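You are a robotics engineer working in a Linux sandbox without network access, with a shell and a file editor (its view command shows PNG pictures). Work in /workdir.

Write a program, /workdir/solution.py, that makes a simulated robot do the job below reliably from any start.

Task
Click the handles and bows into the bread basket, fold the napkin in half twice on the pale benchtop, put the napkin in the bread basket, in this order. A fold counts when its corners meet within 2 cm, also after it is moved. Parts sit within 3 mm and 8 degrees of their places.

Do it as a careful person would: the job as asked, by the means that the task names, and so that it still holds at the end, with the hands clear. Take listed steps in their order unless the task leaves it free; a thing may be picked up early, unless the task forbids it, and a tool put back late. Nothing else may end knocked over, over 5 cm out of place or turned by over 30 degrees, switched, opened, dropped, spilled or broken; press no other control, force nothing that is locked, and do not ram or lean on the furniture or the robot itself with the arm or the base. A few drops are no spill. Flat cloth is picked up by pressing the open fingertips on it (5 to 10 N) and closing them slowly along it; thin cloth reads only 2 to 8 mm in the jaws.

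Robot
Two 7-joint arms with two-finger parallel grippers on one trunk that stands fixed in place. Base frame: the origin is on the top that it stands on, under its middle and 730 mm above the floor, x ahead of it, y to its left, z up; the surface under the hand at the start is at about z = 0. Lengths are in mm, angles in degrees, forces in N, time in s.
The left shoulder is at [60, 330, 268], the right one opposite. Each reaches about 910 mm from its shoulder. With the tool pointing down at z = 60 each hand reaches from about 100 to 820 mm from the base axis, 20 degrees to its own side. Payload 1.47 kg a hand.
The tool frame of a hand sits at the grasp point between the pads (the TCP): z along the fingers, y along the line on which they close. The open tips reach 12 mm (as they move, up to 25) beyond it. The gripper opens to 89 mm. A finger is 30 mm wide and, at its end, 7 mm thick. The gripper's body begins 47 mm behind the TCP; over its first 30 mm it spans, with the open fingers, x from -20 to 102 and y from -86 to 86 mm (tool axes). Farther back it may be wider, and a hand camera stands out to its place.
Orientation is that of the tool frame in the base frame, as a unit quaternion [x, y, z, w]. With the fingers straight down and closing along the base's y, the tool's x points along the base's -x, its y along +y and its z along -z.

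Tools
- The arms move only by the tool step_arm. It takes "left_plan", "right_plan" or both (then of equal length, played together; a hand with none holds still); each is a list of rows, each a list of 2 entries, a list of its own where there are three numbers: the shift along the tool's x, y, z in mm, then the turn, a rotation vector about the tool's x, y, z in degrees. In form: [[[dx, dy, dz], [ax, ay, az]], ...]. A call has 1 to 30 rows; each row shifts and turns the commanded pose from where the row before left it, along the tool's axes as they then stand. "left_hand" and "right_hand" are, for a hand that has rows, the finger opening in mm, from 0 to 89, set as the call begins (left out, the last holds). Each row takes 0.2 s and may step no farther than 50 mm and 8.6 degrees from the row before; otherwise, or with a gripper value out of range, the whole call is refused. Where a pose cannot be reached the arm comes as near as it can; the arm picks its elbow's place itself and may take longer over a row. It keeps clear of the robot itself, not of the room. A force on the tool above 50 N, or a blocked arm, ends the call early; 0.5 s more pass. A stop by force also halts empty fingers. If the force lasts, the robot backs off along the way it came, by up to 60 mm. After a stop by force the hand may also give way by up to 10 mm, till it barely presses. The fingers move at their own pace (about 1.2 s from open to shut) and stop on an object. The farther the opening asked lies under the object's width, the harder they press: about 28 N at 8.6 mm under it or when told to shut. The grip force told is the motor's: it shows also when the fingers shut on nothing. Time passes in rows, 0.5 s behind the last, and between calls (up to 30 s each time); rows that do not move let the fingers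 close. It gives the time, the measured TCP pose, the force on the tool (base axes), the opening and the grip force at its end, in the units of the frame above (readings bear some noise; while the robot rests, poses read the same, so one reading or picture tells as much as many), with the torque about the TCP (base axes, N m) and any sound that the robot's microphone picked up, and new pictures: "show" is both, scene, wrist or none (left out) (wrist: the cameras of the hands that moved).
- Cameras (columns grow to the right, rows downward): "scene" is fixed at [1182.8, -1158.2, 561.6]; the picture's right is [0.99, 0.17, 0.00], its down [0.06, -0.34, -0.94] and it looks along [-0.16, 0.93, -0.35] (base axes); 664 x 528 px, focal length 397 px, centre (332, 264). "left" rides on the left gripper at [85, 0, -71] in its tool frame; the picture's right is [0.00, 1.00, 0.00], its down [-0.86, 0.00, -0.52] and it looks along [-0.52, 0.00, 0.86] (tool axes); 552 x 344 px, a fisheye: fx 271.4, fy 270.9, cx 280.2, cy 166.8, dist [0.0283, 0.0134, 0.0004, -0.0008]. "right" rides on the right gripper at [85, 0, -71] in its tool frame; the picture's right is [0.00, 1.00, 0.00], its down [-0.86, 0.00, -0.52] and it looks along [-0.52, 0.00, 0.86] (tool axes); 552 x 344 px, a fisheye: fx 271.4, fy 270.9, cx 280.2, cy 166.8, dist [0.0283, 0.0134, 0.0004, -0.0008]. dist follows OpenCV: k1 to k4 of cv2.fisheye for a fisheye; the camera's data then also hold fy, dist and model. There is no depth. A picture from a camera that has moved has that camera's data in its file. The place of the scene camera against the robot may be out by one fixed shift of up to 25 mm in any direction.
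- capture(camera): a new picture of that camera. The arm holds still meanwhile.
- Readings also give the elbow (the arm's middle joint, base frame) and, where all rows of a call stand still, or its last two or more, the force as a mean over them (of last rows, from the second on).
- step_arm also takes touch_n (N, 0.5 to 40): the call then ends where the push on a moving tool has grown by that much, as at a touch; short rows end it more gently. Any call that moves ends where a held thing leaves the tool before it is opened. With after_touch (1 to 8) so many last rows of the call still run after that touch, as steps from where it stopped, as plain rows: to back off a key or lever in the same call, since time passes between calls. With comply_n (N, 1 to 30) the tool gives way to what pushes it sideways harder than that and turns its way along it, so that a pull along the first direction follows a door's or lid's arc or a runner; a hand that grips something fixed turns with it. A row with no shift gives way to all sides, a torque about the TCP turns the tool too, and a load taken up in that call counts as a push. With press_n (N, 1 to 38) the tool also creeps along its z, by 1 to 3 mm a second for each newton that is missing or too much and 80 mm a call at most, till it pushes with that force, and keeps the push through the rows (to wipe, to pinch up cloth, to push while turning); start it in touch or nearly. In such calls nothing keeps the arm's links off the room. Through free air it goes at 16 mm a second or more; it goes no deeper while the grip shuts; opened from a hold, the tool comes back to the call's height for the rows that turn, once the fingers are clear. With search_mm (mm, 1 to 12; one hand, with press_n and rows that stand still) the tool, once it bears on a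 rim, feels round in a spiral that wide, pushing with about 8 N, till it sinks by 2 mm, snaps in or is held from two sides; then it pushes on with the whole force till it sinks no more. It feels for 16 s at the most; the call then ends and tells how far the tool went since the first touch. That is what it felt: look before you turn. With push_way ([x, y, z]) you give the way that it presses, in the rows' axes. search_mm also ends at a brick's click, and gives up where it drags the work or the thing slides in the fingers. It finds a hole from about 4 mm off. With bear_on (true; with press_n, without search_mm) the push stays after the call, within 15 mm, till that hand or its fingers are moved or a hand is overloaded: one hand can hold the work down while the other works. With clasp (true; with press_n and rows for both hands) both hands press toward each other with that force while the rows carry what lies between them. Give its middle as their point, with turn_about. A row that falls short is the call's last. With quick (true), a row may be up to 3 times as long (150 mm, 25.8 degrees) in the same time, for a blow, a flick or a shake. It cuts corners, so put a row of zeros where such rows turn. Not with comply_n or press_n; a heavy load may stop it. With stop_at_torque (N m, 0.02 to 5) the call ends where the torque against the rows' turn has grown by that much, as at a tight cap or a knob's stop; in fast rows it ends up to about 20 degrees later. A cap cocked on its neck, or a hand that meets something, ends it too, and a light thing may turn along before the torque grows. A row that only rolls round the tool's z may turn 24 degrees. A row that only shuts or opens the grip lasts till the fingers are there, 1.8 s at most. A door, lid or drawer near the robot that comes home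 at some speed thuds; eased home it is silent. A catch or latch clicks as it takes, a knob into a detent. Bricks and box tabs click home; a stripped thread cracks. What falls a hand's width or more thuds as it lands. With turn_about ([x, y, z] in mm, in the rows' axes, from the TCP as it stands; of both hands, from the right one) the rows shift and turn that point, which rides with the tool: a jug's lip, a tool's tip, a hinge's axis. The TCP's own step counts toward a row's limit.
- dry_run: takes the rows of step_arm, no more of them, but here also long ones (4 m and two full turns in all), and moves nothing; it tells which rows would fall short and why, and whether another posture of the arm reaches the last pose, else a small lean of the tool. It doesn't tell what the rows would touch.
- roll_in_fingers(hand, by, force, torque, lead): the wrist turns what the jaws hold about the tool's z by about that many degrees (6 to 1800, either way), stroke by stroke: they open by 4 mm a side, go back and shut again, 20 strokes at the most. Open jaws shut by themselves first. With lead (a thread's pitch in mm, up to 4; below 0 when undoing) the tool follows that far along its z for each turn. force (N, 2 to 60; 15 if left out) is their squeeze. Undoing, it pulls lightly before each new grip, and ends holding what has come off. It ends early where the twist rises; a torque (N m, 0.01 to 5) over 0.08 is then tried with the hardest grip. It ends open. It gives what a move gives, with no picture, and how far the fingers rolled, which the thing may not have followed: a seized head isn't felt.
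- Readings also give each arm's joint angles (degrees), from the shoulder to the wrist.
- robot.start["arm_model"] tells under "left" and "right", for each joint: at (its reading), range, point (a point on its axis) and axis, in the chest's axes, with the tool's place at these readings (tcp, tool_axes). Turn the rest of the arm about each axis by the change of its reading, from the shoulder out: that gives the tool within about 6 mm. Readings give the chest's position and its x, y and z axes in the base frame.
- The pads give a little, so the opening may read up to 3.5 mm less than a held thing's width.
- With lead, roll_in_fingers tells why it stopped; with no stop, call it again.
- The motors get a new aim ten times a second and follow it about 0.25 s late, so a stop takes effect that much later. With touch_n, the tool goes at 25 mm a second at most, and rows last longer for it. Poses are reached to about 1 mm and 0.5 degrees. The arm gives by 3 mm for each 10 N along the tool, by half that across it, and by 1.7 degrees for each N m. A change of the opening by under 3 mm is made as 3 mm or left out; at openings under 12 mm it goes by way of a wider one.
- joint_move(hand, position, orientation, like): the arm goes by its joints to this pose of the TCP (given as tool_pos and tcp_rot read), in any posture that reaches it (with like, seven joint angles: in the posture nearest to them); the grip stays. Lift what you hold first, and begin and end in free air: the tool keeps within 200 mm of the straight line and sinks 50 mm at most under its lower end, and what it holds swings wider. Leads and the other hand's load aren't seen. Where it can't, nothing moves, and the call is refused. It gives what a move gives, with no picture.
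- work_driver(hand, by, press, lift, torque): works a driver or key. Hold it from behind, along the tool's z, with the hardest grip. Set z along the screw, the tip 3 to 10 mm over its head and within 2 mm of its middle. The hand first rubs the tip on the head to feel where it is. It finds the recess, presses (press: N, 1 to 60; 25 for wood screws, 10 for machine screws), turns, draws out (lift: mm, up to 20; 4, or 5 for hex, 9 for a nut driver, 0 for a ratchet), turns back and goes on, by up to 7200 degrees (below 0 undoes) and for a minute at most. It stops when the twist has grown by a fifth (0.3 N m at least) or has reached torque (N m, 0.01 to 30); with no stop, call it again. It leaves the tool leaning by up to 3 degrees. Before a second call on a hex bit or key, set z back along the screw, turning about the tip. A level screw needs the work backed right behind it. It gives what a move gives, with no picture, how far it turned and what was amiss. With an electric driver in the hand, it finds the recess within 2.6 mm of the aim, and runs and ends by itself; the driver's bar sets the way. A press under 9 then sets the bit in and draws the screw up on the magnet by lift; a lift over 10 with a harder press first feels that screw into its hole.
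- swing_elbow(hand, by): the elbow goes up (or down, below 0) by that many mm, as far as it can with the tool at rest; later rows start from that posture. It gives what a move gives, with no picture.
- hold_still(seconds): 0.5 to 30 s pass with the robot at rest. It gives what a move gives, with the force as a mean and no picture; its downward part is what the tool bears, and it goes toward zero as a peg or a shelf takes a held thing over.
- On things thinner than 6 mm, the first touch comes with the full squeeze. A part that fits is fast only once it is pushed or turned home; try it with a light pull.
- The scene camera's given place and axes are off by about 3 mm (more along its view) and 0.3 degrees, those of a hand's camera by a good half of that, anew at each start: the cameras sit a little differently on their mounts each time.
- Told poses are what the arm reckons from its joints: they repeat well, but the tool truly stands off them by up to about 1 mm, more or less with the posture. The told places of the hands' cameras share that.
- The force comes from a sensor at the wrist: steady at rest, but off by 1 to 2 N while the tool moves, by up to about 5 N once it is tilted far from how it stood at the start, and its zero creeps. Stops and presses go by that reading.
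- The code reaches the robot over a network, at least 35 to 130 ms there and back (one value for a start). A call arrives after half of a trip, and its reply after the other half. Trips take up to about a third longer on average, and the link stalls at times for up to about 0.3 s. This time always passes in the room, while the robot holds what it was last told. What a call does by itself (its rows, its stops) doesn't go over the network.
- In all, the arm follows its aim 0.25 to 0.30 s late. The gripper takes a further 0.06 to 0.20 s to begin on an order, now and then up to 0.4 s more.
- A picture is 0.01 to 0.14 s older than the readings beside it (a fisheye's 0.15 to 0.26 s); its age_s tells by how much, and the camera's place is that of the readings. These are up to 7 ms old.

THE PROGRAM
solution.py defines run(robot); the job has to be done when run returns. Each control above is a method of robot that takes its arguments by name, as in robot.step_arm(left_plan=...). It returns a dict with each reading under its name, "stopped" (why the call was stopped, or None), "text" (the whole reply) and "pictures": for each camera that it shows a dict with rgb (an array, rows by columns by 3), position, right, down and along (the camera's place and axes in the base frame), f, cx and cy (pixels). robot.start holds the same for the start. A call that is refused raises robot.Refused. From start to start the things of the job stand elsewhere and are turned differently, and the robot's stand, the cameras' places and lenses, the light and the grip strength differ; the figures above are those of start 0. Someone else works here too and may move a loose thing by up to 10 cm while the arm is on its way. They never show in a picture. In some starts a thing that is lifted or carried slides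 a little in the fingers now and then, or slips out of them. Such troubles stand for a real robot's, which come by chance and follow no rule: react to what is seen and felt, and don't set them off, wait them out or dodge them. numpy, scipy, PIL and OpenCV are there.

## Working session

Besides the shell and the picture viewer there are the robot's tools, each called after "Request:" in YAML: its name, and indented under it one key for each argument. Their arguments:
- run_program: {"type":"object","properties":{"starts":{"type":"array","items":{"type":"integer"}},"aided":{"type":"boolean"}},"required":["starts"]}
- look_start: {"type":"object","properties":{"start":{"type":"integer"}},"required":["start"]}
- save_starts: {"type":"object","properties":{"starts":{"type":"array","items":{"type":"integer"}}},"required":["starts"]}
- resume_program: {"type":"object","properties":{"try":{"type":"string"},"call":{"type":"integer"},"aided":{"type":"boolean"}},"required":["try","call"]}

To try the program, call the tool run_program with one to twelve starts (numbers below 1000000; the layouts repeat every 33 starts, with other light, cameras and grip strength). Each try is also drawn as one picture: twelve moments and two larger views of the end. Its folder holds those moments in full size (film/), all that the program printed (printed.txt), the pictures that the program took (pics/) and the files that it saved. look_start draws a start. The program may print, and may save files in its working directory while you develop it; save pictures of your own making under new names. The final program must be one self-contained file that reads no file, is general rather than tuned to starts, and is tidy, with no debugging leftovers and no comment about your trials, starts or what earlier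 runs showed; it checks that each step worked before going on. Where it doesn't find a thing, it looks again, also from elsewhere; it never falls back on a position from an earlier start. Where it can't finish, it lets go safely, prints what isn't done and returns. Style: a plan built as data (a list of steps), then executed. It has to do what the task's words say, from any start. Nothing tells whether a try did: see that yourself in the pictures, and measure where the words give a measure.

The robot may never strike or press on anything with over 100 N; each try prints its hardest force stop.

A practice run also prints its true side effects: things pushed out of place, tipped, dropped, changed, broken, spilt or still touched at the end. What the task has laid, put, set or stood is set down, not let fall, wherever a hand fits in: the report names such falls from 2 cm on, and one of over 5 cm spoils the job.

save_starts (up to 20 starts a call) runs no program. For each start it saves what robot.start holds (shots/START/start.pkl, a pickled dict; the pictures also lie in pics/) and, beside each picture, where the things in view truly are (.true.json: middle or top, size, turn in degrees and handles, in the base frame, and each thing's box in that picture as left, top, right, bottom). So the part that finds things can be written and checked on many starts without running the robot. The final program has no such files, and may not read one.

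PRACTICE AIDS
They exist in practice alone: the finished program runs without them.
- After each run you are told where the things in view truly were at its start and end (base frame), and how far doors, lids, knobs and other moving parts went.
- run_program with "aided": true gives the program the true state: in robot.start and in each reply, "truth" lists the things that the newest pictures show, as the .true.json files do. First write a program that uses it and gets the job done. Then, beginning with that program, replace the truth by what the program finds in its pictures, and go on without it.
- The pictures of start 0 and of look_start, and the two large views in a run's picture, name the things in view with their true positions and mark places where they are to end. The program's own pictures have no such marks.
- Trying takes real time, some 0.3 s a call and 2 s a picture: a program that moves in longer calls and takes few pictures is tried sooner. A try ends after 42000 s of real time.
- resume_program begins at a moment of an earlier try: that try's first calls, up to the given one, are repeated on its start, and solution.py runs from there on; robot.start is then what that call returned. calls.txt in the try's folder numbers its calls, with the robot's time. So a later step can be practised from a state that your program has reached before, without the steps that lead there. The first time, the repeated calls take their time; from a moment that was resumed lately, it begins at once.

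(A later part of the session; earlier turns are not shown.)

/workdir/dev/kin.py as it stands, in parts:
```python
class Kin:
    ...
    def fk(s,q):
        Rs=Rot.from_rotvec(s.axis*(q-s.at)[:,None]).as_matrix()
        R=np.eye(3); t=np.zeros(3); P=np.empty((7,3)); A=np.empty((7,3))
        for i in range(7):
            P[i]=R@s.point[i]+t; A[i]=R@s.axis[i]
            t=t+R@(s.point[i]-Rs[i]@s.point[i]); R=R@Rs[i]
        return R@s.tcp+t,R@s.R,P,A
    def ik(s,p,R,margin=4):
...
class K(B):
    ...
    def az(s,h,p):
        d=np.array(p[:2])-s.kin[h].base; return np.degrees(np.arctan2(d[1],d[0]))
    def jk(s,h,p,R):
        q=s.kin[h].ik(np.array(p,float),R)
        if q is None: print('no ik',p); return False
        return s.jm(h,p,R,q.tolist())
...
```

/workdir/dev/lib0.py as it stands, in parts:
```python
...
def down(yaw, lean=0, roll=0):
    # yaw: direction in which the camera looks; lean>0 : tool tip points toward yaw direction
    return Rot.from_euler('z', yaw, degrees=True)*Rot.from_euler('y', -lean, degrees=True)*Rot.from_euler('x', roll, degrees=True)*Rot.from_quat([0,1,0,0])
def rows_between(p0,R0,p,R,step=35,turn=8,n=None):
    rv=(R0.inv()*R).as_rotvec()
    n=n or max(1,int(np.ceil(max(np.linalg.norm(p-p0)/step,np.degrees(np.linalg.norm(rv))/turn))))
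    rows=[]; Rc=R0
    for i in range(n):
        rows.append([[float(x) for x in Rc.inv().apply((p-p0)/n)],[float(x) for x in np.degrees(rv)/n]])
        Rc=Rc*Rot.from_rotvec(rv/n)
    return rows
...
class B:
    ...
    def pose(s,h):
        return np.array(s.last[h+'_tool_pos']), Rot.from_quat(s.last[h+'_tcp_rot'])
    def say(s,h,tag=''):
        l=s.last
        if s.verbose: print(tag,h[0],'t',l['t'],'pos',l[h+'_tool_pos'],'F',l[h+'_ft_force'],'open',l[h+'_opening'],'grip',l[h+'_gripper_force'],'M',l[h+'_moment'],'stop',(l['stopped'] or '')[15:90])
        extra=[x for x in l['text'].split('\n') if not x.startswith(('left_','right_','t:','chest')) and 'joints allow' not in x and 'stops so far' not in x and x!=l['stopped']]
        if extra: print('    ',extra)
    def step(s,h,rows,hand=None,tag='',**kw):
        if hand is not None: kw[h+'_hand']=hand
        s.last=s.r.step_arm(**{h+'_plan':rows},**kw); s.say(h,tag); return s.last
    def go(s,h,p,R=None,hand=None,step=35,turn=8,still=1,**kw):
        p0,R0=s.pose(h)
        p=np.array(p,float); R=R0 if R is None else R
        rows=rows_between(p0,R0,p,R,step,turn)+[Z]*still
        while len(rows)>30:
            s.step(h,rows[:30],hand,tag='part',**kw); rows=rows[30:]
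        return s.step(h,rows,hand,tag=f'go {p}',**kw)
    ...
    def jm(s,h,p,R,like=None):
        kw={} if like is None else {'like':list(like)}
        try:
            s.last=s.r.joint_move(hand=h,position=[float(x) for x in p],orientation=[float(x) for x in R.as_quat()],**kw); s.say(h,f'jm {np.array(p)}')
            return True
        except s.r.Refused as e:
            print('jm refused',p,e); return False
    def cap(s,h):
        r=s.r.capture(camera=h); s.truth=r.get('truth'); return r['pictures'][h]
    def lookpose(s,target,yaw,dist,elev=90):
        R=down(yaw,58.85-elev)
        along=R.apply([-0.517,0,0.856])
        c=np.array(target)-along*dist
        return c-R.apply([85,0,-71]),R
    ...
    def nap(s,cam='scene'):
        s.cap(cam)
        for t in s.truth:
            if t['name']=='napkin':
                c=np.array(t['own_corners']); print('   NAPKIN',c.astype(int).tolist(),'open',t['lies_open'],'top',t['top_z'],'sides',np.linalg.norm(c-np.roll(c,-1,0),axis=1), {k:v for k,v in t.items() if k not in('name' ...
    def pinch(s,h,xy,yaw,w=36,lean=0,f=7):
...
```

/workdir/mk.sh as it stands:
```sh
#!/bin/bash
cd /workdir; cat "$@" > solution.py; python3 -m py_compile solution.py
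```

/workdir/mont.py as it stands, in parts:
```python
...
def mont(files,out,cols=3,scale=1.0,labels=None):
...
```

View /workdir/v/a.png

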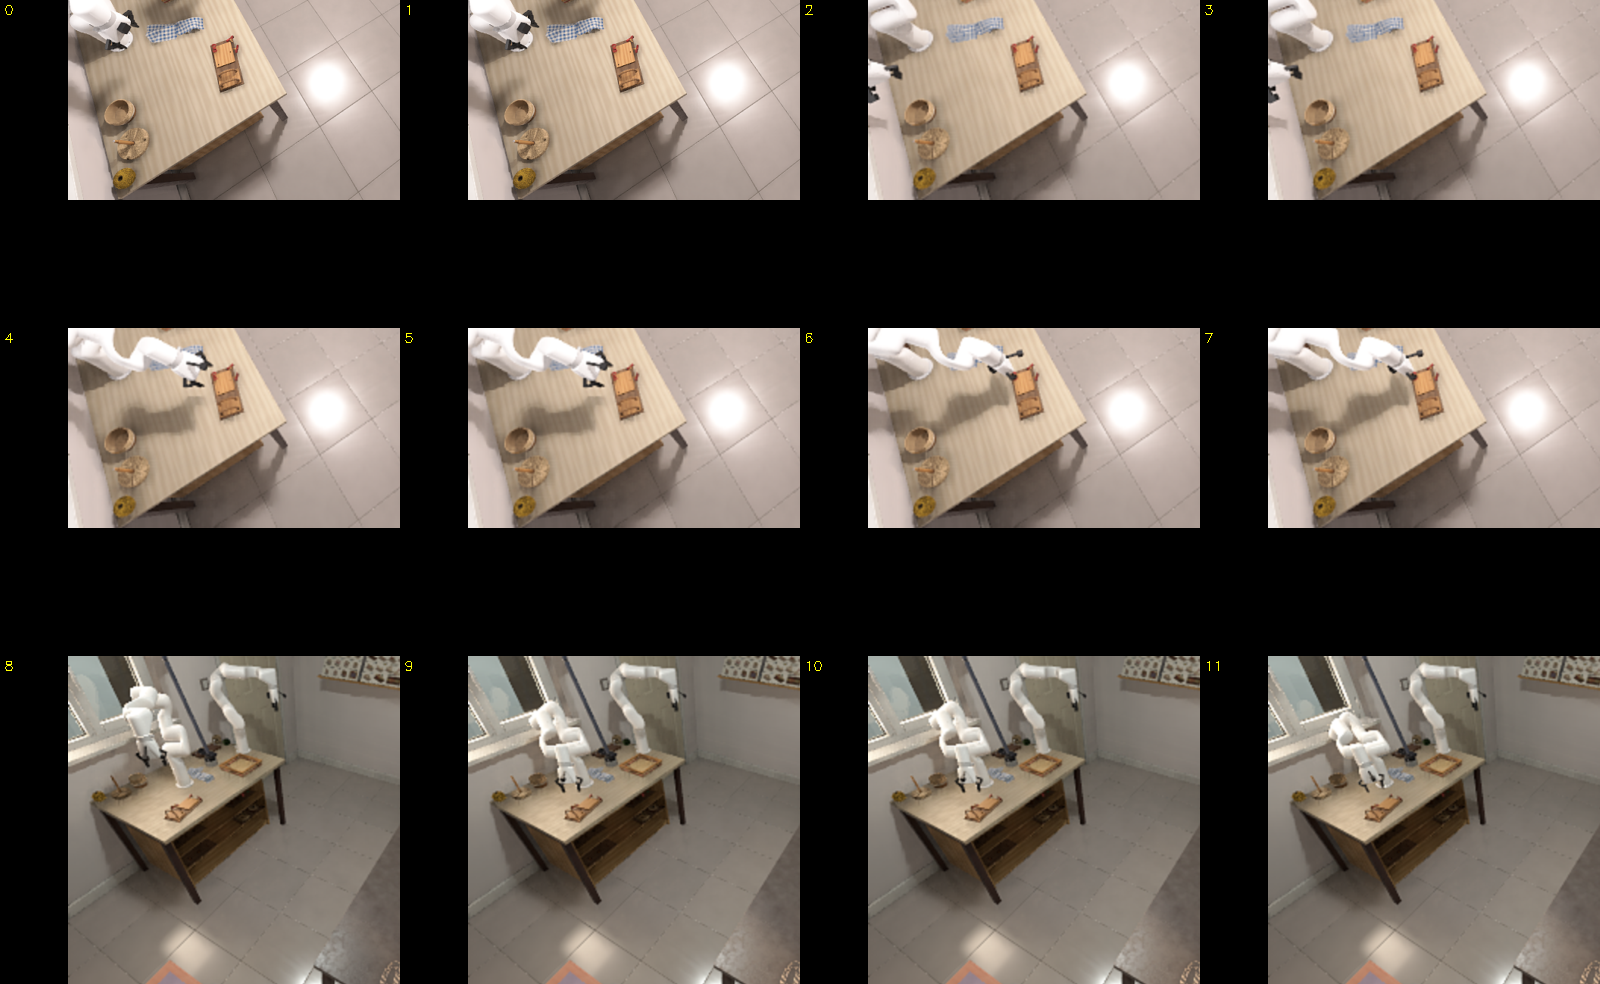

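```bash
cd /workdir
cat >> dev/kin.py <<'E'
class K2(K):
    def __init__(s,robot,model=None,bench=None):
        K.__init__(s,robot,model)
        t=bench or [t for t in robot.start['truth'] if t['name']=='pale benchtop'][0]
        a=np.radians(t['yaw']); s.u=np.array([np.cos(a),np.sin(a)]); s.v=np.array([-np.sin(a),np.cos(a)]); s.o=np.array(t['top'][:2]); s.byaw=t['yaw']
    def W(s,u,v,z): return np.r_[s.o+u*s.u+v*s.v,z]
    def ok(s,h,p,R):
        q=s.kin[h].ik(np.array(p,float),R)
        if q is None: return None
        t,_,P,_=s.kin[h].fk(np.radians(q))
        if ((P[2:,:2]-s.o)@s.v).max()>300 or q[3]>150 or abs(q[6])>160: return None
        if np.linalg.norm(P[6,:2])<170 or np.linalg.norm(t[:2])<130: return None
        return q
    def view(s,hs,target,dist,elev,yaws=None):
        best=None
        for h in hs:
            for y in (yaws if yaws is not None else range(0,360,30)):
                p,R=s.lookpose(target,y,dist,elev); q=s.ok(h,p,R)
                if q is None: continue
                c=abs(q[3]-100)+abs(q[4])+0.2*abs(q[6])
                if best is None or c<best[0]: best=(c,h,p,R,q)
        if best is None: print('no view',target); return None,None
        c,h,p,R,q=best
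        o='left' if h=='right' else 'right'
        if np.linalg.norm(s.pose(o)[0][:2]-p[:2])<350: s.park(o)
        if not s.jm(h,p,R,q.tolist()): return None,None
        return h,s.cap(h)
    def park(s,h):
        b=s.kin[h].base; a=np.radians(50 if h=='left' else -25)
        return s.jk(h,[b[0]+400*np.cos(a),b[1]+400*np.sin(a),330],down(np.degrees(a)+180))
E
cat > dev/e5.py <<'E'
def run(robot):
    b=K2(robot); b.verbose=False
    T=list(robot.start['truth']); log=[]
    def get(n): return [t for t in T if t['name']==n and 'centre' in t]
    def shot(tag,target,dist,elev,yaws=None,hs=('left','right')):
        h,pic=b.view(hs,target,dist,elev,yaws)
        if h is None: return
        log.append(dict(tag=tag,hand=h,pic=pic,truth=b.truth,pose=b.pose(h))); T.extend(b.truth)
    b.park('left'); b.park('right')
    hd=np.array(get('rope handle')[0]['centre'])
    nap=get('napkin')[0]['centre']
    shot('napkin',nap,330,90)
    bows=list({tuple(t['centre']) for t in get('twine bow')})
    bd=get('handle board')[0]['centre'] if get('handle board') else np.mean(bows+[hd],0)
    shot('board',bd,330,90); shot('board',bd,290,70)
    for c in bows:
        shot('bow',c,190,88); shot('bow',c,190,65)
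    bk=get('bread basket')[0]['centre'] if get('bread basket') else b.W(310,-185,23)
    shot('basket',bk,350,88)
    pickle.dump(log,open('log.pkl','wb'))
E
./mk.sh dev/lib0.py dev/kin.py dev/e5.py
```

```text
(no output)
```

Request:
run_program:
  starts: [2,3,5,6,7,14,17,18,20,22,26,29]
  aided: true

```text
start 2: the program ran to its end; ended at 55 s after 30 calls; force stops 0; side effects: none; picture: runs/013_start2/film.png
truly, at the start (base frame, mm): rope handle middle [731.0, -373.0, 44.0], turned 126.0 degrees; rope handle middle [701.0, -332.0, 44.0], turned 126.0 degrees; twine bow middle [543.0, -222.0, 19.0], turned 71.0 degrees; twine bow middle [664.0, -223.0, 25.0], turned 126.0 degrees; twine bow middle [607.0, -160.0, 11.0], turned -169.0 degrees; napkin middle [341.0, -247.0, 12.0], its own corners [[486.0, -210.0, 1.0], [415.0, -236.0, 1.0], [180.0, -270.0, 1.0], [381.0, -323.0, 1.0]], 30% lying open; pale benchtop top [276.0, -247.0, 0.0], turned 135.0 degrees; bread basket top [187.0, 103.0, 5.0], turned 135.0 degrees; bread basket middle [187.0, 103.0, 23.0], turned 135.0 degrees; handle board middle [666.0, -284.0, 11.0], turned 126.0 degrees
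truly, at the end (base frame, mm): rope handle middle [731.0, -373.0, 44.0], turned 126.0 degrees; rope handle middle [701.0, -332.0, 44.0], turned 126.0 degrees; twine bow middle [543.0, -222.0, 19.0], turned 71.0 degrees; twine bow middle [664.0, -223.0, 25.0], turned 126.0 degrees; twine bow middle [607.0, -160.0, 11.0], turned -169.0 degrees; napkin middle [341.0, -247.0, 12.0], its own corners [[486.0, -210.0, 1.0], [415.0, -236.0, 1.0], [180.0, -270.0, 1.0], [381.0, -323.0, 1.0]], 30% lying open; pale benchtop top [276.0, -247.0, 0.0], turned 135.0 degrees; bread basket top [187.0, 103.0, 5.0], turned 135.0 degrees; bread basket middle [187.0, 103.0, 23.0], turned 135.0 degrees

start 3: the program ran to its end; ended at 46 s after 27 calls; force stops 0; side effects: none; picture: runs/013_start3/film.png
truly, at the start (base frame, mm): rope handle middle [746.0, -386.0, 44.0], turned 132.0 degrees; rope handle middle [713.0, -349.0, 44.0], turned 132.0 degrees; twine bow middle [592.0, -182.0, 14.0], turned -145.0 degrees; twine bow middle [643.0, -358.0, 19.0], turned 178.0 degrees; twine bow middle [545.0, -271.0, 10.0], turned 148.0 degrees; napkin middle [309.0, -266.0, 14.0], its own corners [[435.0, -184.0, 1.0], [382.0, -238.0, 1.0], [155.0, -331.0, 12.0], [348.0, -304.0, 1.0]], 28% lying open; pale benchtop top [276.0, -247.0, 0.0], turned 135.0 degrees; bread basket top [187.0, 103.0, 5.0], turned 135.0 degrees; wound flower pot middle [283.0, -657.0, 38.0], turned 135.0 degrees; handle board middle [673.0, -304.0, 11.0], turned 132.0 degrees; lantern foot middle [389.0, -764.0, 83.0], turned 135.0 degrees; bread basket middle [187.0, 103.0, 23.0], turned 135.0 degrees
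truly, at the end (base frame, mm): rope handle middle [746.0, -386.0, 44.0], turned 132.0 degrees; rope handle middle [713.0, -349.0, 44.0], turned 132.0 degrees; twine bow middle [592.0, -182.0, 14.0], turned -145.0 degrees; twine bow middle [643.0, -358.0, 19.0], turned 178.0 degrees; twine bow middle [545.0, -271.0, 10.0], turned 148.0 degrees; napkin middle [309.0, -266.0, 14.0], its own corners [[435.0, -184.0, 1.0], [382.0, -238.0, 1.0], [155.0, -331.0, 12.0], [348.0, -304.0, 1.0]], 28% lying open; pale benchtop top [276.0, -247.0, 0.0], turned 135.0 degrees; bread basket top [187.0, 103.0, 5.0], turned 135.0 degrees; bread basket middle [187.0, 103.0, 23.0], turned 135.0 degrees

start 5: the program ran to its end; ended at 50 s after 28 calls; force stops 0; side effects: none; picture: runs/013_start5/film.png
truly, at the start (base frame, mm): rope handle middle [756.0, -327.0, 44.0], turned 148.0 degrees; rope handle middle [714.0, -301.0, 44.0], turned 148.0 degrees; twine bow middle [640.0, -296.0, 25.0], turned 148.0 degrees; twine bow middle [671.0, -198.0, 12.0], turned 129.0 degrees; twine bow middle [537.0, -285.0, 14.0], turned -66.0 degrees; napkin middle [322.0, -216.0, 16.0], its own corners [[452.0, -192.0, 1.0], [385.0, -209.0, 1.0], [161.0, -236.0, 2.0], [360.0, -260.0, 1.0]], 27% lying open; pale benchtop top [276.0, -247.0, 0.0], turned 135.0 degrees; bread basket top [187.0, 103.0, 5.0], turned 135.0 degrees; wound flower pot middle [283.0, -657.0, 38.0], turned 135.0 degrees; lantern foot middle [389.0, -764.0, 83.0], turned 135.0 degrees; bread basket middle [187.0, 103.0, 23.0], turned 135.0 degrees; handle board middle [663.0, -269.0, 11.0], turned 148.0 degrees
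truly, at the end (base frame, mm): rope handle middle [756.0, -327.0, 44.0], turned 148.0 degrees; rope handle middle [714.0, -301.0, 44.0], turned 148.0 degrees; twine bow middle [640.0, -296.0, 25.0], turned 148.0 degrees; twine bow middle [671.0, -198.0, 12.0], turned 129.0 degrees; twine bow middle [537.0, -285.0, 14.0], turned -66.0 degrees; napkin middle [322.0, -216.0, 16.0], its own corners [[452.0, -192.0, 1.0], [385.0, -209.0, 1.0], [161.0, -236.0, 2.0], [360.0, -260.0, 1.0]], 27% lying open; pale benchtop top [276.0, -247.0, 0.0], turned 135.0 degrees; bread basket top [187.0, 103.0, 5.0], turned 135.0 degrees; bread basket middle [187.0, 103.0, 23.0], turned 135.0 degrees

start 6: the program ran to its end; ended at 48 s after 28 calls; force stops 0; side effects: none; picture: runs/013_start6/film.png
truly, at the start (base frame, mm): rope handle middle [709.0, -377.0, 44.0], turned 131.0 degrees; rope handle middle [676.0, -339.0, 44.0], turned 131.0 degrees; twine bow middle [619.0, -345.0, 19.0], turned 45.0 degrees; twine bow middle [638.0, -199.0, 19.0], turned -40.0 degrees; twine bow middle [536.0, -182.0, 9.0], turned -7.0 degrees; napkin middle [385.0, -210.0, 15.0], its own corners [[514.0, -141.0, 1.0], [465.0, -172.0, 1.0], [237.0, -257.0, 3.0], [411.0, -240.0, 1.0]], 26% lying open; pale benchtop top [276.0, -247.0, 0.0], turned 135.0 degrees; bread basket top [187.0, 103.0, 5.0], turned 135.0 degrees; handle board middle [637.0, -294.0, 11.0], turned 131.0 degrees; wound flower pot middle [283.0, -657.0, 38.0], turned 135.0 degrees; lantern foot middle [389.0, -764.0, 83.0], turned 135.0 degrees; bread basket middle [187.0, 103.0, 23.0], turned 135.0 degrees
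truly, at the end (base frame, mm): rope handle middle [709.0, -377.0, 44.0], turned 131.0 degrees; rope handle middle [676.0, -339.0, 44.0], turned 131.0 degrees; twine bow middle [619.0, -345.0, 19.0], turned 45.0 degrees; twine bow middle [638.0, -199.0, 19.0], turned -40.0 degrees; twine bow middle [536.0, -182.0, 9.0], turned -7.0 degrees; napkin middle [385.0, -210.0, 15.0], its own corners [[514.0, -141.0, 1.0], [465.0, -172.0, 1.0], [237.0, -257.0, 3.0], [411.0, -240.0, 1.0]], 26% lying open; pale benchtop top [276.0, -247.0, 0.0], turned 135.0 degrees; bread basket top [187.0, 103.0, 5.0], turned 135.0 degrees; bread basket middle [187.0, 103.0, 23.0], turned 135.0 degrees

start 7: the program ran to its end; ended at 36 s after 24 calls; force stops 0; side effects: none; picture: runs/013_start7/film.png
truly, at the start (base frame, mm): rope handle middle [721.0, -382.0, 44.0], turned 132.0 degrees; rope handle middle [687.0, -345.0, 44.0], turned 132.0 degrees; twine bow middle [609.0, -350.0, 19.0], turned 145.0 degrees; twine bow middle [604.0, -179.0, 19.0], turned 117.0 degrees; twine bow middle [693.0, -240.0, 10.0], turned -51.0 degrees; napkin middle [346.0, -124.0, 12.0], its own corners [[492.0, -112.0, 3.0], [425.0, -129.0, 1.0], [180.0, -153.0, 1.0], [352.0, -189.0, 1.0]], 26% lying open; pale benchtop top [276.0, -247.0, 0.0], turned 135.0 degrees; bread basket top [187.0, 103.0, 5.0], turned 135.0 degrees; bread basket middle [187.0, 103.0, 23.0], turned 135.0 degrees; wound flower pot middle [283.0, -657.0, 38.0], turned 135.0 degrees; handle board middle [647.0, -301.0, 11.0], turned 132.0 degrees
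truly, at the end (base frame, mm): rope handle middle [721.0, -382.0, 44.0], turned 132.0 degrees; rope handle middle [687.0, -345.0, 44.0], turned 133.0 degrees; twine bow middle [609.0, -350.0, 19.0], turned 145.0 degrees; twine bow middle [604.0, -179.0, 19.0], turned 117.0 degrees; twine bow middle [693.0, -240.0, 10.0], turned -51.0 degrees; napkin middle [346.0, -124.0, 12.0], its own corners [[492.0, -112.0, 3.0], [425.0, -129.0, 1.0], [180.0, -153.0, 1.0], [352.0, -189.0, 1.0]], 26% lying open; pale benchtop top [276.0, -247.0, 0.0], turned 135.0 degrees; bread basket top [187.0, 103.0, 5.0], turned 135.0 degrees; bread basket middle [187.0, 103.0, 23.0], turned 135.0 degrees

start 14: the program ran to its end; ended at 33 s after 16 calls; force stops 0; side effects: none; picture: runs/013_start14/film.png
truly, at the start (base frame, mm): rope handle middle [344.0, -665.0, 44.0], turned 103.0 degrees; rope handle middle [332.0, -616.0, 44.0], turned 103.0 degrees; twine bow middle [238.0, -565.0, 14.0], turned -91.0 degrees; twine bow middle [249.0, -427.0, 10.0], turned -38.0 degrees; twine bow middle [326.0, -433.0, 19.0], turned 169.0 degrees; napkin middle [72.0, -180.0, 13.0], its own corners [[213.0, -233.0, 9.0], [148.0, -230.0, 1.0], [-28.0, -67.0, 1.0], [51.0, -247.0, 1.0]], 30% lying open; pale benchtop top [70.0, -220.0, 0.0], turned 90.0 degrees; bread basket top [255.0, 90.0, 5.0], turned 90.0 degrees; bread basket middle [255.0, 90.0, 23.0], turned 90.0 degrees; lantern foot middle [-215.0, -665.0, 83.0], turned 90.0 degrees; handle board middle [319.0, -558.0, 11.0], turned 103.0 degrees
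truly, at the end (base frame, mm): rope handle middle [344.0, -665.0, 44.0], turned 103.0 degrees; rope handle middle [332.0, -616.0, 44.0], turned 103.0 degrees; twine bow middle [238.0, -565.0, 14.0], turned -91.0 degrees; twine bow middle [249.0, -427.0, 10.0], turned -38.0 degrees; twine bow middle [326.0, -433.0, 19.0], turned 169.0 degrees; napkin middle [72.0, -180.0, 13.0], its own corners [[213.0, -233.0, 9.0], [148.0, -230.0, 1.0], [-28.0, -67.0, 1.0], [51.0, -247.0, 1.0]], 30% lying open; bread basket top [255.0, 90.0, 5.0], turned 90.0 degrees; handle board middle [319.0, -558.0, 11.0], turned 103.0 degrees
jm refused [ 108.1 -180.   238.3] it found no way there; nothing moved
no view (238.0, -565.0, 14.0)
no view (249.0, -427.0, 10.0)
no view (326.0, -433.0, 19.0)
jm refused [282.6  90.  269.4] it found no way there; nothing moved

start 17: the program ran to its end; ended at 60 s after 26 calls; force stops 0; side effects: none; picture: runs/013_start17/film.png
truly, at the start (base frame, mm): rope handle middle [399.0, -200.0, 44.0], turned 99.0 degrees; rope handle middle [392.0, -151.0, 44.0], turned 99.0 degrees; twine bow middle [305.0, 10.0, 19.0], turned 176.0 degrees; twine bow middle [409.0, -37.0, 25.0], turned 99.0 degrees; twine bow middle [418.0, 35.0, 19.0], turned 180.0 degrees; napkin middle [253.0, 190.0, 14.0], its own corners [[396.0, 155.0, 1.0], [322.0, 159.0, 1.0], [102.0, 259.0, 1.0], [259.0, 126.0, 1.0]], 31% lying open; pale benchtop top [120.0, 230.0, 0.0], turned 90.0 degrees; bread basket top [305.0, 540.0, 5.0], turned 90.0 degrees; bread basket middle [305.0, 540.0, 23.0], turned 90.0 degrees; handle board middle [382.0, -92.0, 11.0], turned 99.0 degrees
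truly, at the end (base frame, mm): rope handle middle [399.0, -200.0, 44.0], turned 99.0 degrees; rope handle middle [392.0, -151.0, 44.0], turned 99.0 degrees; twine bow middle [305.0, 10.0, 19.0], turned 176.0 degrees; twine bow middle [409.0, -37.0, 25.0], turned 99.0 degrees; twine bow middle [418.0, 35.0, 19.0], turned 180.0 degrees; napkin middle [253.0, 190.0, 14.0], its own corners [[396.0, 155.0, 1.0], [322.0, 159.0, 1.0], [102.0, 259.0, 1.0], [259.0, 126.0, 1.0]], 31% lying open; pale benchtop top [120.0, 230.0, 0.0], turned 90.0 degrees; bread basket top [305.0, 540.0, 5.0], turned 90.0 degrees; handle board middle [382.0, -92.0, 11.0], turned 99.0 degrees; bread basket middle [305.0, 540.0, 23.0], turned 90.0 degrees

start 18: the program ran to its end; ended at 36 s after 21 calls; force stops 0; side effects: none; picture: runs/013_start18/film.png
truly, at the start (base frame, mm): rope handle middle [329.0, -607.0, 44.0], turned 88.0 degrees; rope handle middle [331.0, -557.0, 44.0], turned 88.0 degrees; twine bow middle [326.0, -526.0, 19.0], turned 7.0 degrees; twine bow middle [378.0, -370.0, 19.0], turned 17.0 degrees; twine bow middle [310.0, -363.0, 19.0], turned 42.0 degrees; napkin middle [131.0, -168.0, 16.0], its own corners [[252.0, -235.0, 1.0], [198.0, -221.0, 1.0], [-18.0, -93.0, 1.0], [117.0, -208.0, 9.0]], 26% lying open; pale benchtop top [120.0, -170.0, 0.0], turned 90.0 degrees; bread basket top [305.0, 140.0, 5.0], turned 90.0 degrees; handle board middle [333.0, -497.0, 11.0], turned 88.0 degrees; bread basket middle [305.0, 140.0, 23.0], turned 90.0 degrees
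truly, at the end (base frame, mm): rope handle middle [329.0, -607.0, 44.0], turned 88.0 degrees; rope handle middle [331.0, -557.0, 44.0], turned 88.0 degrees; twine bow middle [326.0, -526.0, 19.0], turned 7.0 degrees; twine bow middle [378.0, -370.0, 19.0], turned 17.0 degrees; twine bow middle [310.0, -363.0, 19.0], turned 42.0 degrees; napkin middle [131.0, -168.0, 16.0], its own corners [[252.0, -235.0, 1.0], [198.0, -221.0, 1.0], [-18.0, -93.0, 1.0], [117.0, -208.0, 9.0]], 26% lying open; pale benchtop top [120.0, -170.0, 0.0], turned 90.0 degrees; bread basket top [305.0, 140.0, 5.0], turned 90.0 degrees; handle board middle [333.0, -497.0, 11.0], turned 88.0 degrees
no view (326.0, -526.0, 19.0)
no view (378.0, -370.0, 19.0)
jm refused [291.2 116.1 269.4] it found no way there; nothing moved

start 20: the program ran to its end; ended at 48 s after 30 calls; force stops 0; side effects: none; picture: runs/013_start20/film.png
truly, at the start (base frame, mm): rope handle middle [370.0, -499.0, 44.0], turned 86.0 degrees; rope handle middle [374.0, -449.0, 44.0], turned 86.0 degrees; twine bow middle [415.0, -258.0, 16.0], turned -160.0 degrees; twine bow middle [417.0, -341.0, 25.0], turned 86.0 degrees; twine bow middle [346.0, -246.0, 10.0], turned -64.0 degrees; napkin middle [241.0, -78.0, 14.0], its own corners [[370.0, -173.0, 1.0], [303.0, -131.0, 1.0], [110.0, 34.0, 1.0], [184.0, -138.0, 1.0]], 29% lying open; pale benchtop top [120.0, -70.0, 0.0], turned 90.0 degrees; bread basket top [305.0, 240.0, 5.0], turned 90.0 degrees; bread basket middle [305.0, 240.0, 23.0], turned 90.0 degrees; handle board middle [378.0, -389.0, 11.0], turned 86.0 degrees
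truly, at the end (base frame, mm): rope handle middle [370.0, -499.0, 44.0], turned 86.0 degrees; rope handle middle [374.0, -449.0, 44.0], turned 86.0 degrees; twine bow middle [415.0, -258.0, 16.0], turned -160.0 degrees; twine bow middle [417.0, -341.0, 25.0], turned 86.0 degrees; twine bow middle [346.0, -246.0, 10.0], turned -64.0 degrees; napkin middle [241.0, -78.0, 14.0], its own corners [[370.0, -173.0, 1.0], [303.0, -131.0, 1.0], [110.0, 34.0, 1.0], [184.0, -138.0, 1.0]], 29% lying open; bread basket top [305.0, 240.0, 5.0], turned 90.0 degrees; bread basket middle [305.0, 240.0, 23.0], turned 90.0 degrees

start 22: the program ran to its end; ended at 56 s after 25 calls; force stops 0; side effects: none; picture: runs/013_start22/film.png
truly, at the start (base frame, mm): rope handle middle [398.0, -204.0, 44.0], turned 89.0 degrees; rope handle middle [399.0, -154.0, 44.0], turned 89.0 degrees; twine bow middle [347.0, -106.0, 19.0], turned 20.0 degrees; twine bow middle [323.0, -45.0, 9.0], turned 67.0 degrees; twine bow middle [470.0, 35.0, 11.0], turned 95.0 degrees; napkin middle [207.0, 179.0, 14.0], its own corners [[345.0, 140.0, 1.0], [268.0, 157.0, 1.0], [43.0, 229.0, 1.0], [200.0, 104.0, 1.0]], 27% lying open; pale benchtop top [120.0, 230.0, 0.0], turned 90.0 degrees; bread basket top [305.0, 540.0, 5.0], turned 90.0 degrees; bread basket middle [305.0, 540.0, 23.0], turned 90.0 degrees; handle board middle [401.0, -94.0, 11.0], turned 89.0 degrees
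truly, at the end (base frame, mm): rope handle middle [398.0, -204.0, 44.0], turned 89.0 degrees; rope handle middle [399.0, -154.0, 44.0], turned 89.0 degrees; twine bow middle [347.0, -106.0, 19.0], turned 20.0 degrees; twine bow middle [323.0, -45.0, 9.0], turned 67.0 degrees; twine bow middle [470.0, 35.0, 11.0], turned 95.0 degrees; napkin middle [207.0, 179.0, 14.0], its own corners [[345.0, 140.0, 1.0], [268.0, 157.0, 1.0], [43.0, 229.0, 1.0], [200.0, 104.0, 1.0]], 27% lying open; pale benchtop top [120.0, 230.0, 0.0], turned 90.0 degrees; bread basket top [305.0, 540.0, 5.0], turned 90.0 degrees; bread basket middle [305.0, 540.0, 23.0], turned 90.0 degrees

start 26: the program ran to its end; ended at 41 s after 26 calls; force stops 0; side effects: none; picture: runs/013_start26/film.png
truly, at the start (base frame, mm): rope handle middle [748.0, -373.0, 44.0], turned 137.0 degrees; rope handle middle [711.0, -339.0, 44.0], turned 137.0 degrees; twine bow middle [551.0, -219.0, 16.0], turned 137.0 degrees; twine bow middle [694.0, -302.0, 19.0], turned 51.0 degrees; twine bow middle [622.0, -150.0, 14.0], turned -175.0 degrees; napkin middle [284.0, -130.0, 11.0], its own corners [[433.0, -96.0, 1.0], [372.0, -124.0, 1.0], [117.0, -152.0, 1.0], [305.0, -188.0, 1.0]], 27% lying open; pale benchtop top [276.0, -247.0, 0.0], turned 135.0 degrees; bread basket top [187.0, 103.0, 5.0], turned 135.0 degrees; bread basket middle [187.0, 103.0, 23.0], turned 135.0 degrees; wound flower pot middle [283.0, -657.0, 38.0], turned 135.0 degrees; handle board middle [667.0, -299.0, 11.0], turned 137.0 degrees
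truly, at the end (base frame, mm): rope handle middle [748.0, -373.0, 44.0], turned 137.0 degrees; rope handle middle [711.0, -339.0, 44.0], turned 137.0 degrees; twine bow middle [551.0, -219.0, 16.0], turned 137.0 degrees; twine bow middle [694.0, -302.0, 19.0], turned 51.0 degrees; twine bow middle [622.0, -150.0, 14.0], turned -175.0 degrees; napkin middle [284.0, -130.0, 11.0], its own corners [[433.0, -96.0, 1.0], [372.0, -124.0, 1.0], [117.0, -152.0, 1.0], [305.0, -188.0, 1.0]], 27% lying open; pale benchtop top [276.0, -247.0, 0.0], turned 135.0 degrees; bread basket top [187.0, 103.0, 5.0], turned 135.0 degrees; bread basket middle [187.0, 103.0, 23.0], turned 135.0 degrees

start 29: the program ran to its end; ended at 58 s after 26 calls; force stops 0; side effects: none; picture: runs/013_start29/film.png
truly, at the start (base frame, mm): rope handle middle [388.0, -206.0, 44.0], turned 98.0 degrees; rope handle middle [382.0, -157.0, 44.0], turned 98.0 degrees; twine bow middle [312.0, 20.0, 19.0], turned 38.0 degrees; twine bow middle [440.0, -34.0, 11.0], turned -92.0 degrees; twine bow middle [376.0, 47.0, 14.0], turned -58.0 degrees; napkin middle [214.0, 181.0, 13.0], its own corners [[355.0, 143.0, 1.0], [286.0, 149.0, 1.0], [73.0, 243.0, 1.0], [213.0, 117.0, 1.0]], 27% lying open; pale benchtop top [120.0, 230.0, 0.0], turned 90.0 degrees; bread basket top [305.0, 540.0, 5.0], turned 90.0 degrees; bread basket middle [305.0, 540.0, 23.0], turned 90.0 degrees; handle board middle [374.0, -97.0, 11.0], turned 98.0 degrees
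truly, at the end (base frame, mm): rope handle middle [388.0, -206.0, 44.0], turned 98.0 degrees; rope handle middle [382.0, -157.0, 44.0], turned 98.0 degrees; twine bow middle [312.0, 20.0, 19.0], turned 38.0 degrees; twine bow middle [440.0, -34.0, 11.0], turned -92.0 degrees; twine bow middle [376.0, 47.0, 14.0], turned -58.0 degrees; napkin middle [214.0, 181.0, 13.0], its own corners [[355.0, 143.0, 1.0], [286.0, 149.0, 1.0], [73.0, 243.0, 1.0], [213.0, 117.0, 1.0]], 27% lying open; pale benchtop top [120.0, 230.0, 0.0], turned 90.0 degrees; bread basket top [305.0, 540.0, 5.0], turned 90.0 degrees; handle board middle [374.0, -97.0, 11.0], turned 98.0 degrees; bread basket middle [305.0, 540.0, 23.0], turned 90.0 degrees; band board middle [155.0, -80.0, -181.0], turned 90.0 degrees
```

```bash
cd /workdir; cat > cam.py <<'E'
import numpy as np, cv2
def project(pic,P):
    P=np.asarray(P,float); d=P-pic['position']
    x,y,z=d@pic['right'],d@pic['down'],d@pic['along']
    if 'dist' in pic:
        r=np.hypot(x,y)+1e-9; t=np.arctan2(r,z); k=pic['dist']
        s=t*(1+t*t*(k[0]+t*t*(k[1]+t*t*(k[2]+t*t*k[3]))))/r
        return np.stack([pic['cx']+pic['f']*x*s,pic['cy']+pic['fy']*y*s],-1)
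    return np.stack([pic['cx']+pic['f']*x/z,pic['cy']+pic['f']*y/z],-1)
def rays(pic,uv):
    uv=np.asarray(uv,float); x=(uv[...,0]-pic['cx'])/pic['f']; y=(uv[...,1]-pic['cy'])/pic.get('fy',pic['f'])
    if 'dist' in pic:
        r=np.hypot(x,y)+1e-9; t=r.copy(); k=pic['dist']
        for i in range(8): t=r/(1+t*t*(k[0]+t*t*(k[1]+t*t*(k[2]+t*t*k[3]))))
        x,y,z=x/r*np.sin(t),y/r*np.sin(t),np.cos(t)
    else: z=np.ones_like(x)
    d=x[...,None]*pic['right']+y[...,None]*pic['down']+z[...,None]*pic['along']
    return d/np.linalg.norm(d,axis=-1,keepdims=True)
def onplane(pic,uv,z):
    d=rays(pic,uv); return pic['position']+d*((z-pic['position'][2])/d[...,2])[...,None]
def ortho(pic,c,yaw,size,z=0,res=1.0,img=None):
    a=np.radians(yaw); u=np.array([np.cos(a),np.sin(a),0]); v=np.array([-np.sin(a),np.cos(a),0])
    xs=np.arange(-size[0]/2,size[0]/2,res); ys=np.arange(size[1]/2,-size[1]/2,-res)
    P=np.array([c[0],c[1],z])+xs[None,:,None]*u+ys[:,None,None]*v
    uv=project(pic,P).astype(np.float32)
    return cv2.remap(pic['rgb'] if img is None else img,uv[...,0],uv[...,1],cv2.INTER_LINEAR)
E
python3 - <<'E'
import pickle,glob,numpy as np,cv2
from cam import *; from mont import mont
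ims=[];L=[]
for d in sorted(glob.glob('runs/013_*')):
    log=pickle.load(open(d+'/log.pkl','rb'))
    for e in log:
        if e['tag']=='napkin':
            t=[t for t in e['truth'] if t['name']=='napkin'][0]; c=np.array(t['own_corners']); dd=c[0]-c[2]; yaw=np.degrees(np.arctan2(dd[1],dd[0]))
            pic=dict(e['pic']); im=pic['rgb'].copy(); mid=(c[0]+c[2])/2
            o=ortho(pic,mid,yaw,(400,220),5,0.66)[...,::-1].copy()
            a=np.radians(yaw)
            for i,p in enumerate(c):
                q=p-mid; x=(q[0]*np.cos(a)+q[1]*np.sin(a)+200)/0.66; y=(110-(-q[0]*np.sin(a)+q[1]*np.cos(a)))/0.66
                cv2.circle(o,(int(x),int(y)),7,(0,0,255),1); cv2.putText(o,str(i),(int(x)+8,int(y)),0,0.5,(0,0,255),1)
            ims.append(o); L.append(d[9:])
mont(ims,'v/a.png',3,1,L)
E
```

```text
(no output)
```

View /workdir/v/a.png

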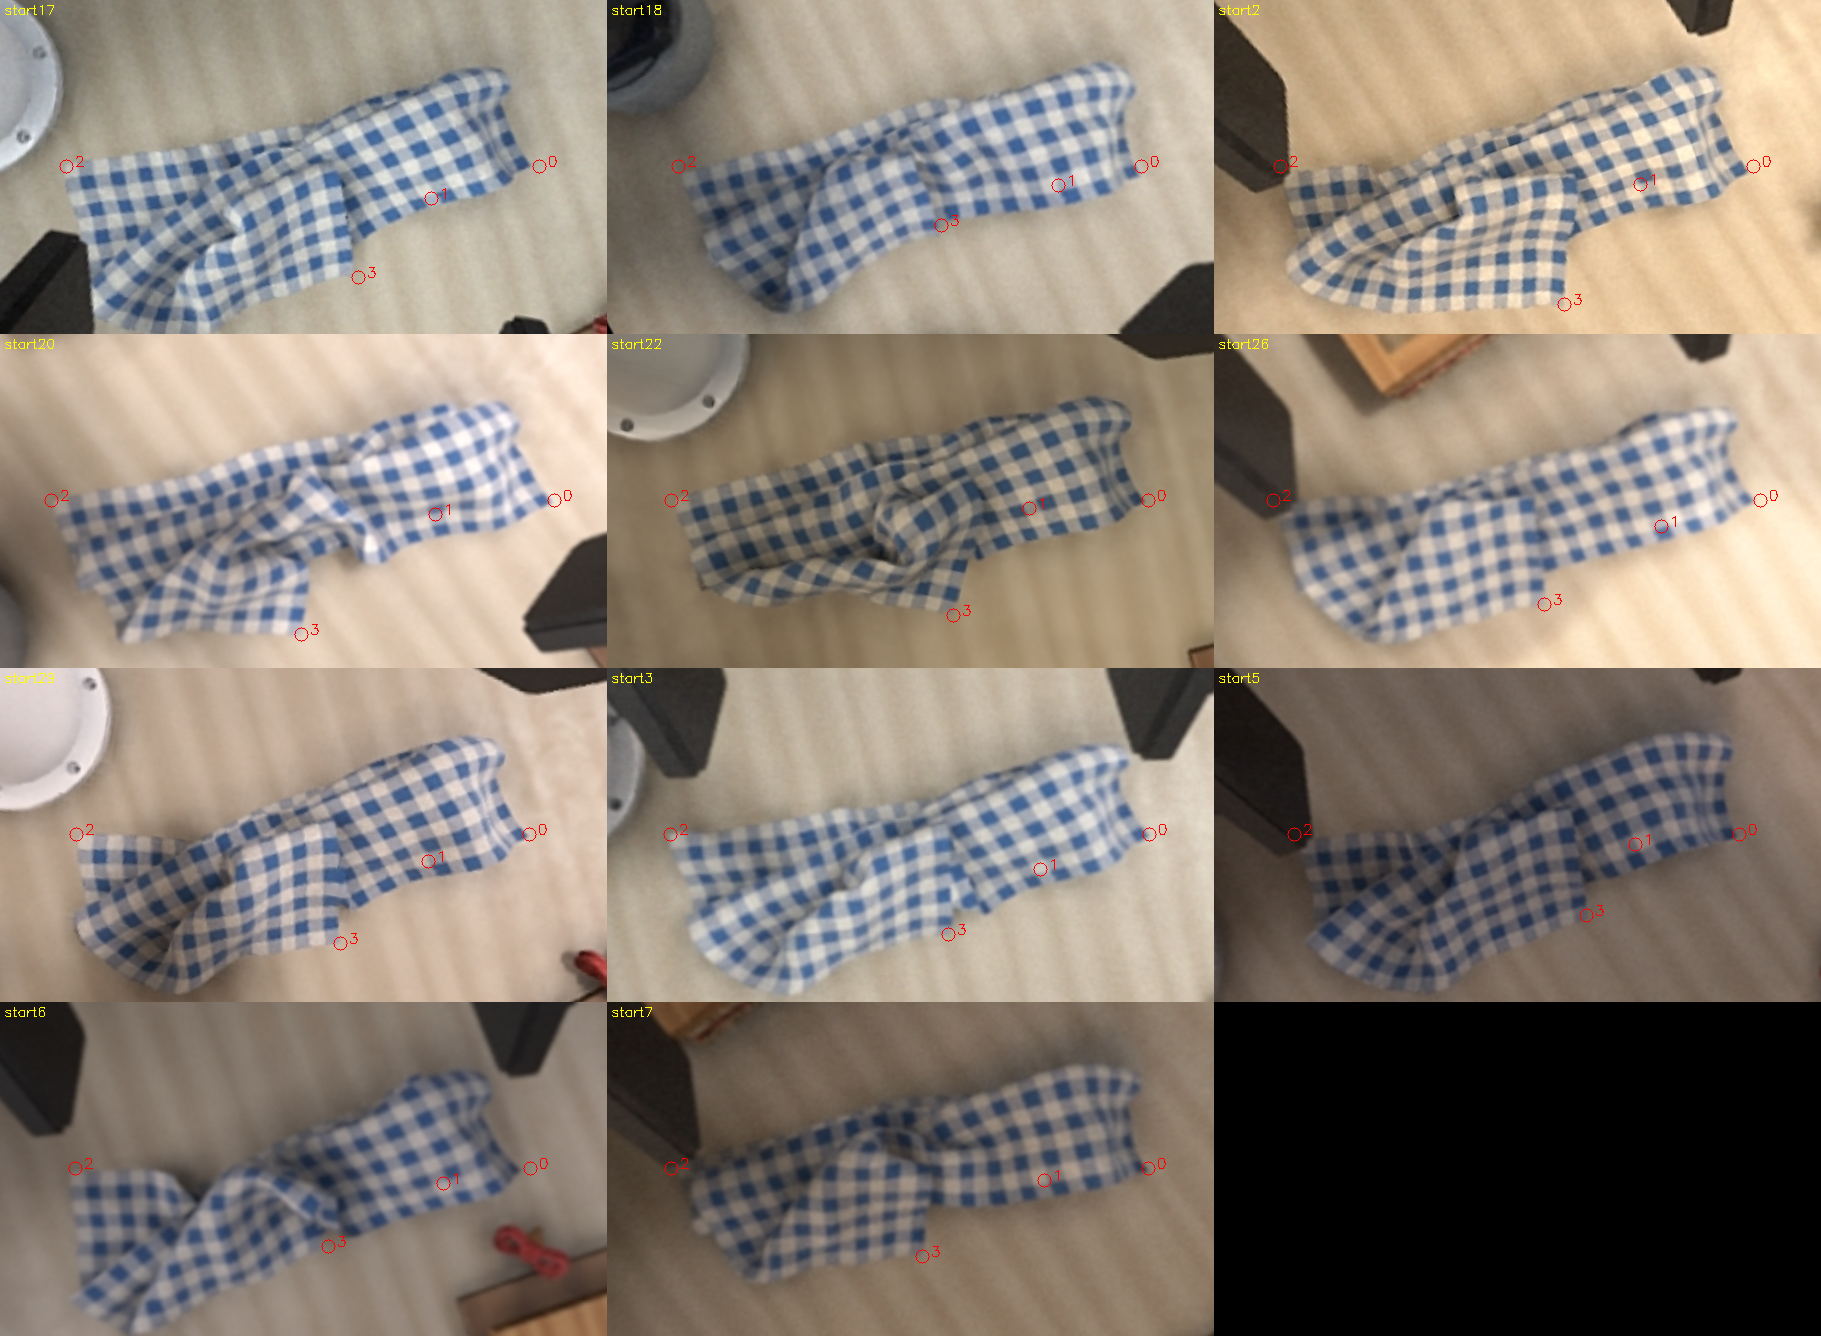

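```bash
cd /workdir
cat >> dev/kin.py <<'E'
    def go2(s,path,step=30,turn=7,hand=None,still=1,**kw):
        # path: list of {hand:(p,R)}
        cur={h:s.pose(h) for h in path[0]}; rows={h:[] for h in cur}
        for w in path:
            n=max(len(rows_between(*cur[h],np.array(w[h][0],float),w[h][1],step,turn)) for h in cur)
            for h in cur:
                rows[h]+=rows_between(*cur[h],np.array(w[h][0],float),w[h][1],n=n); cur[h]=(np.array(w[h][0],float),w[h][1])
        for h in rows: rows[h]+=[Z]*still
        if hand is not None: kw.update({h+'_hand':hand for h in rows})
        N=len(rows[h])
        for i in range(0,N,30):
            s.last=s.r.step_arm(**{h+'_plan':rows[h][i:i+30] for h in rows},**kw)
        for h in rows: s.say(h,'go2')
    def yaw_for(s,h,p,axis_yaw,away=None):
        # camera direction along axis_yaw or opposite
        c=[axis_yaw,axis_yaw+180]
        def cost(y):
            phi=(y-s.az(h,p))%360
            return abs(phi-180)
        return min(c,key=cost)
    def pinch2(s,h,xy,yaw,w=36,lean=0,f=7):
        R=down(yaw,lean)
        s.jk(h,[xy[0],xy[1],130],R)
        s.go(h,[xy[0],xy[1],45],R,hand=w)
        s.go(h,[xy[0],xy[1],15],R,step=3,touch_n=4)
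        s.step(h,[Z]*2,hand=0,press_n=f)
E
cat > dev/e6.py <<'E'
def run(robot):
    b=K2(robot); b.verbose=False
    b.park('left'); b.park('right')
    c=np.array([t for t in robot.start['truth'] if t['name']=='napkin'][0]['own_corners'])[:,:2]
    ex=(c[0]-c[2])/np.linalg.norm(c[0]-c[2]); ey=np.array([-ex[1],ex[0]])
    ang=lambda d: np.degrees(np.arctan2(d[1],d[0]))
    b3=-0.7*ex+0.7*ey; b0=-0.95*ex+0.3*ey
    p3=c[3]+22*b3; p0=c[0]+22*b0
    y3=b.yaw_for('right',p3,ang(b3)); y0=b.yaw_for('left',p0,ang(b0))
    b.pinch2('right',p3,y3); b.say('right','pinched')
    d=(p3-p0)/np.linalg.norm(p3-p0); d=d+np.array([0.3,-0.9]); d/=np.linalg.norm(d)
    b.go2([{'right':([*p3,90],down(y3))},{'right':([*(p0+d*230),90],down(y3))}])
    c=b.nap('right')[:,:2]; p0=c[0]+22*b0
    b.pinch2('left',p0,y0); b.say('left','pinched')
    yr=b.az('right',b.W(-130,-240,0))+180; yl=b.az('left',b.W(130,-240,0))+180
    def both(v,z,half=130): return {'right':(b.W(-half-10,v,z),down(yr)),'left':(b.W(half-10,v,z),down(yl))}
    b.go2([{'right':(b.pose('right')[0]+[0,0,110],down(y3)),'left':(b.pose('left')[0]+[0,0,160],down(y0))},both(-250,345,120)])
    b.nap()
    b.go2([both(-400,345,128)],still=4); b.nap(); b.say('left'); b.say('right')
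    b.go2([both(-395,300),both(-250,170),both(-120,60),both(-95,32)],step=20); b.nap()
    b.go2([both(-95,32)],hand=40,still=3)
    b.go2([both(-95,130)]); b.nap()
    b.park('left'); b.view(['right'],b.W(-10,-240,0),400,90); b.nap('right')
E
./mk.sh dev/lib0.py dev/kin.py dev/e6.py
```

```text
(no output)
```

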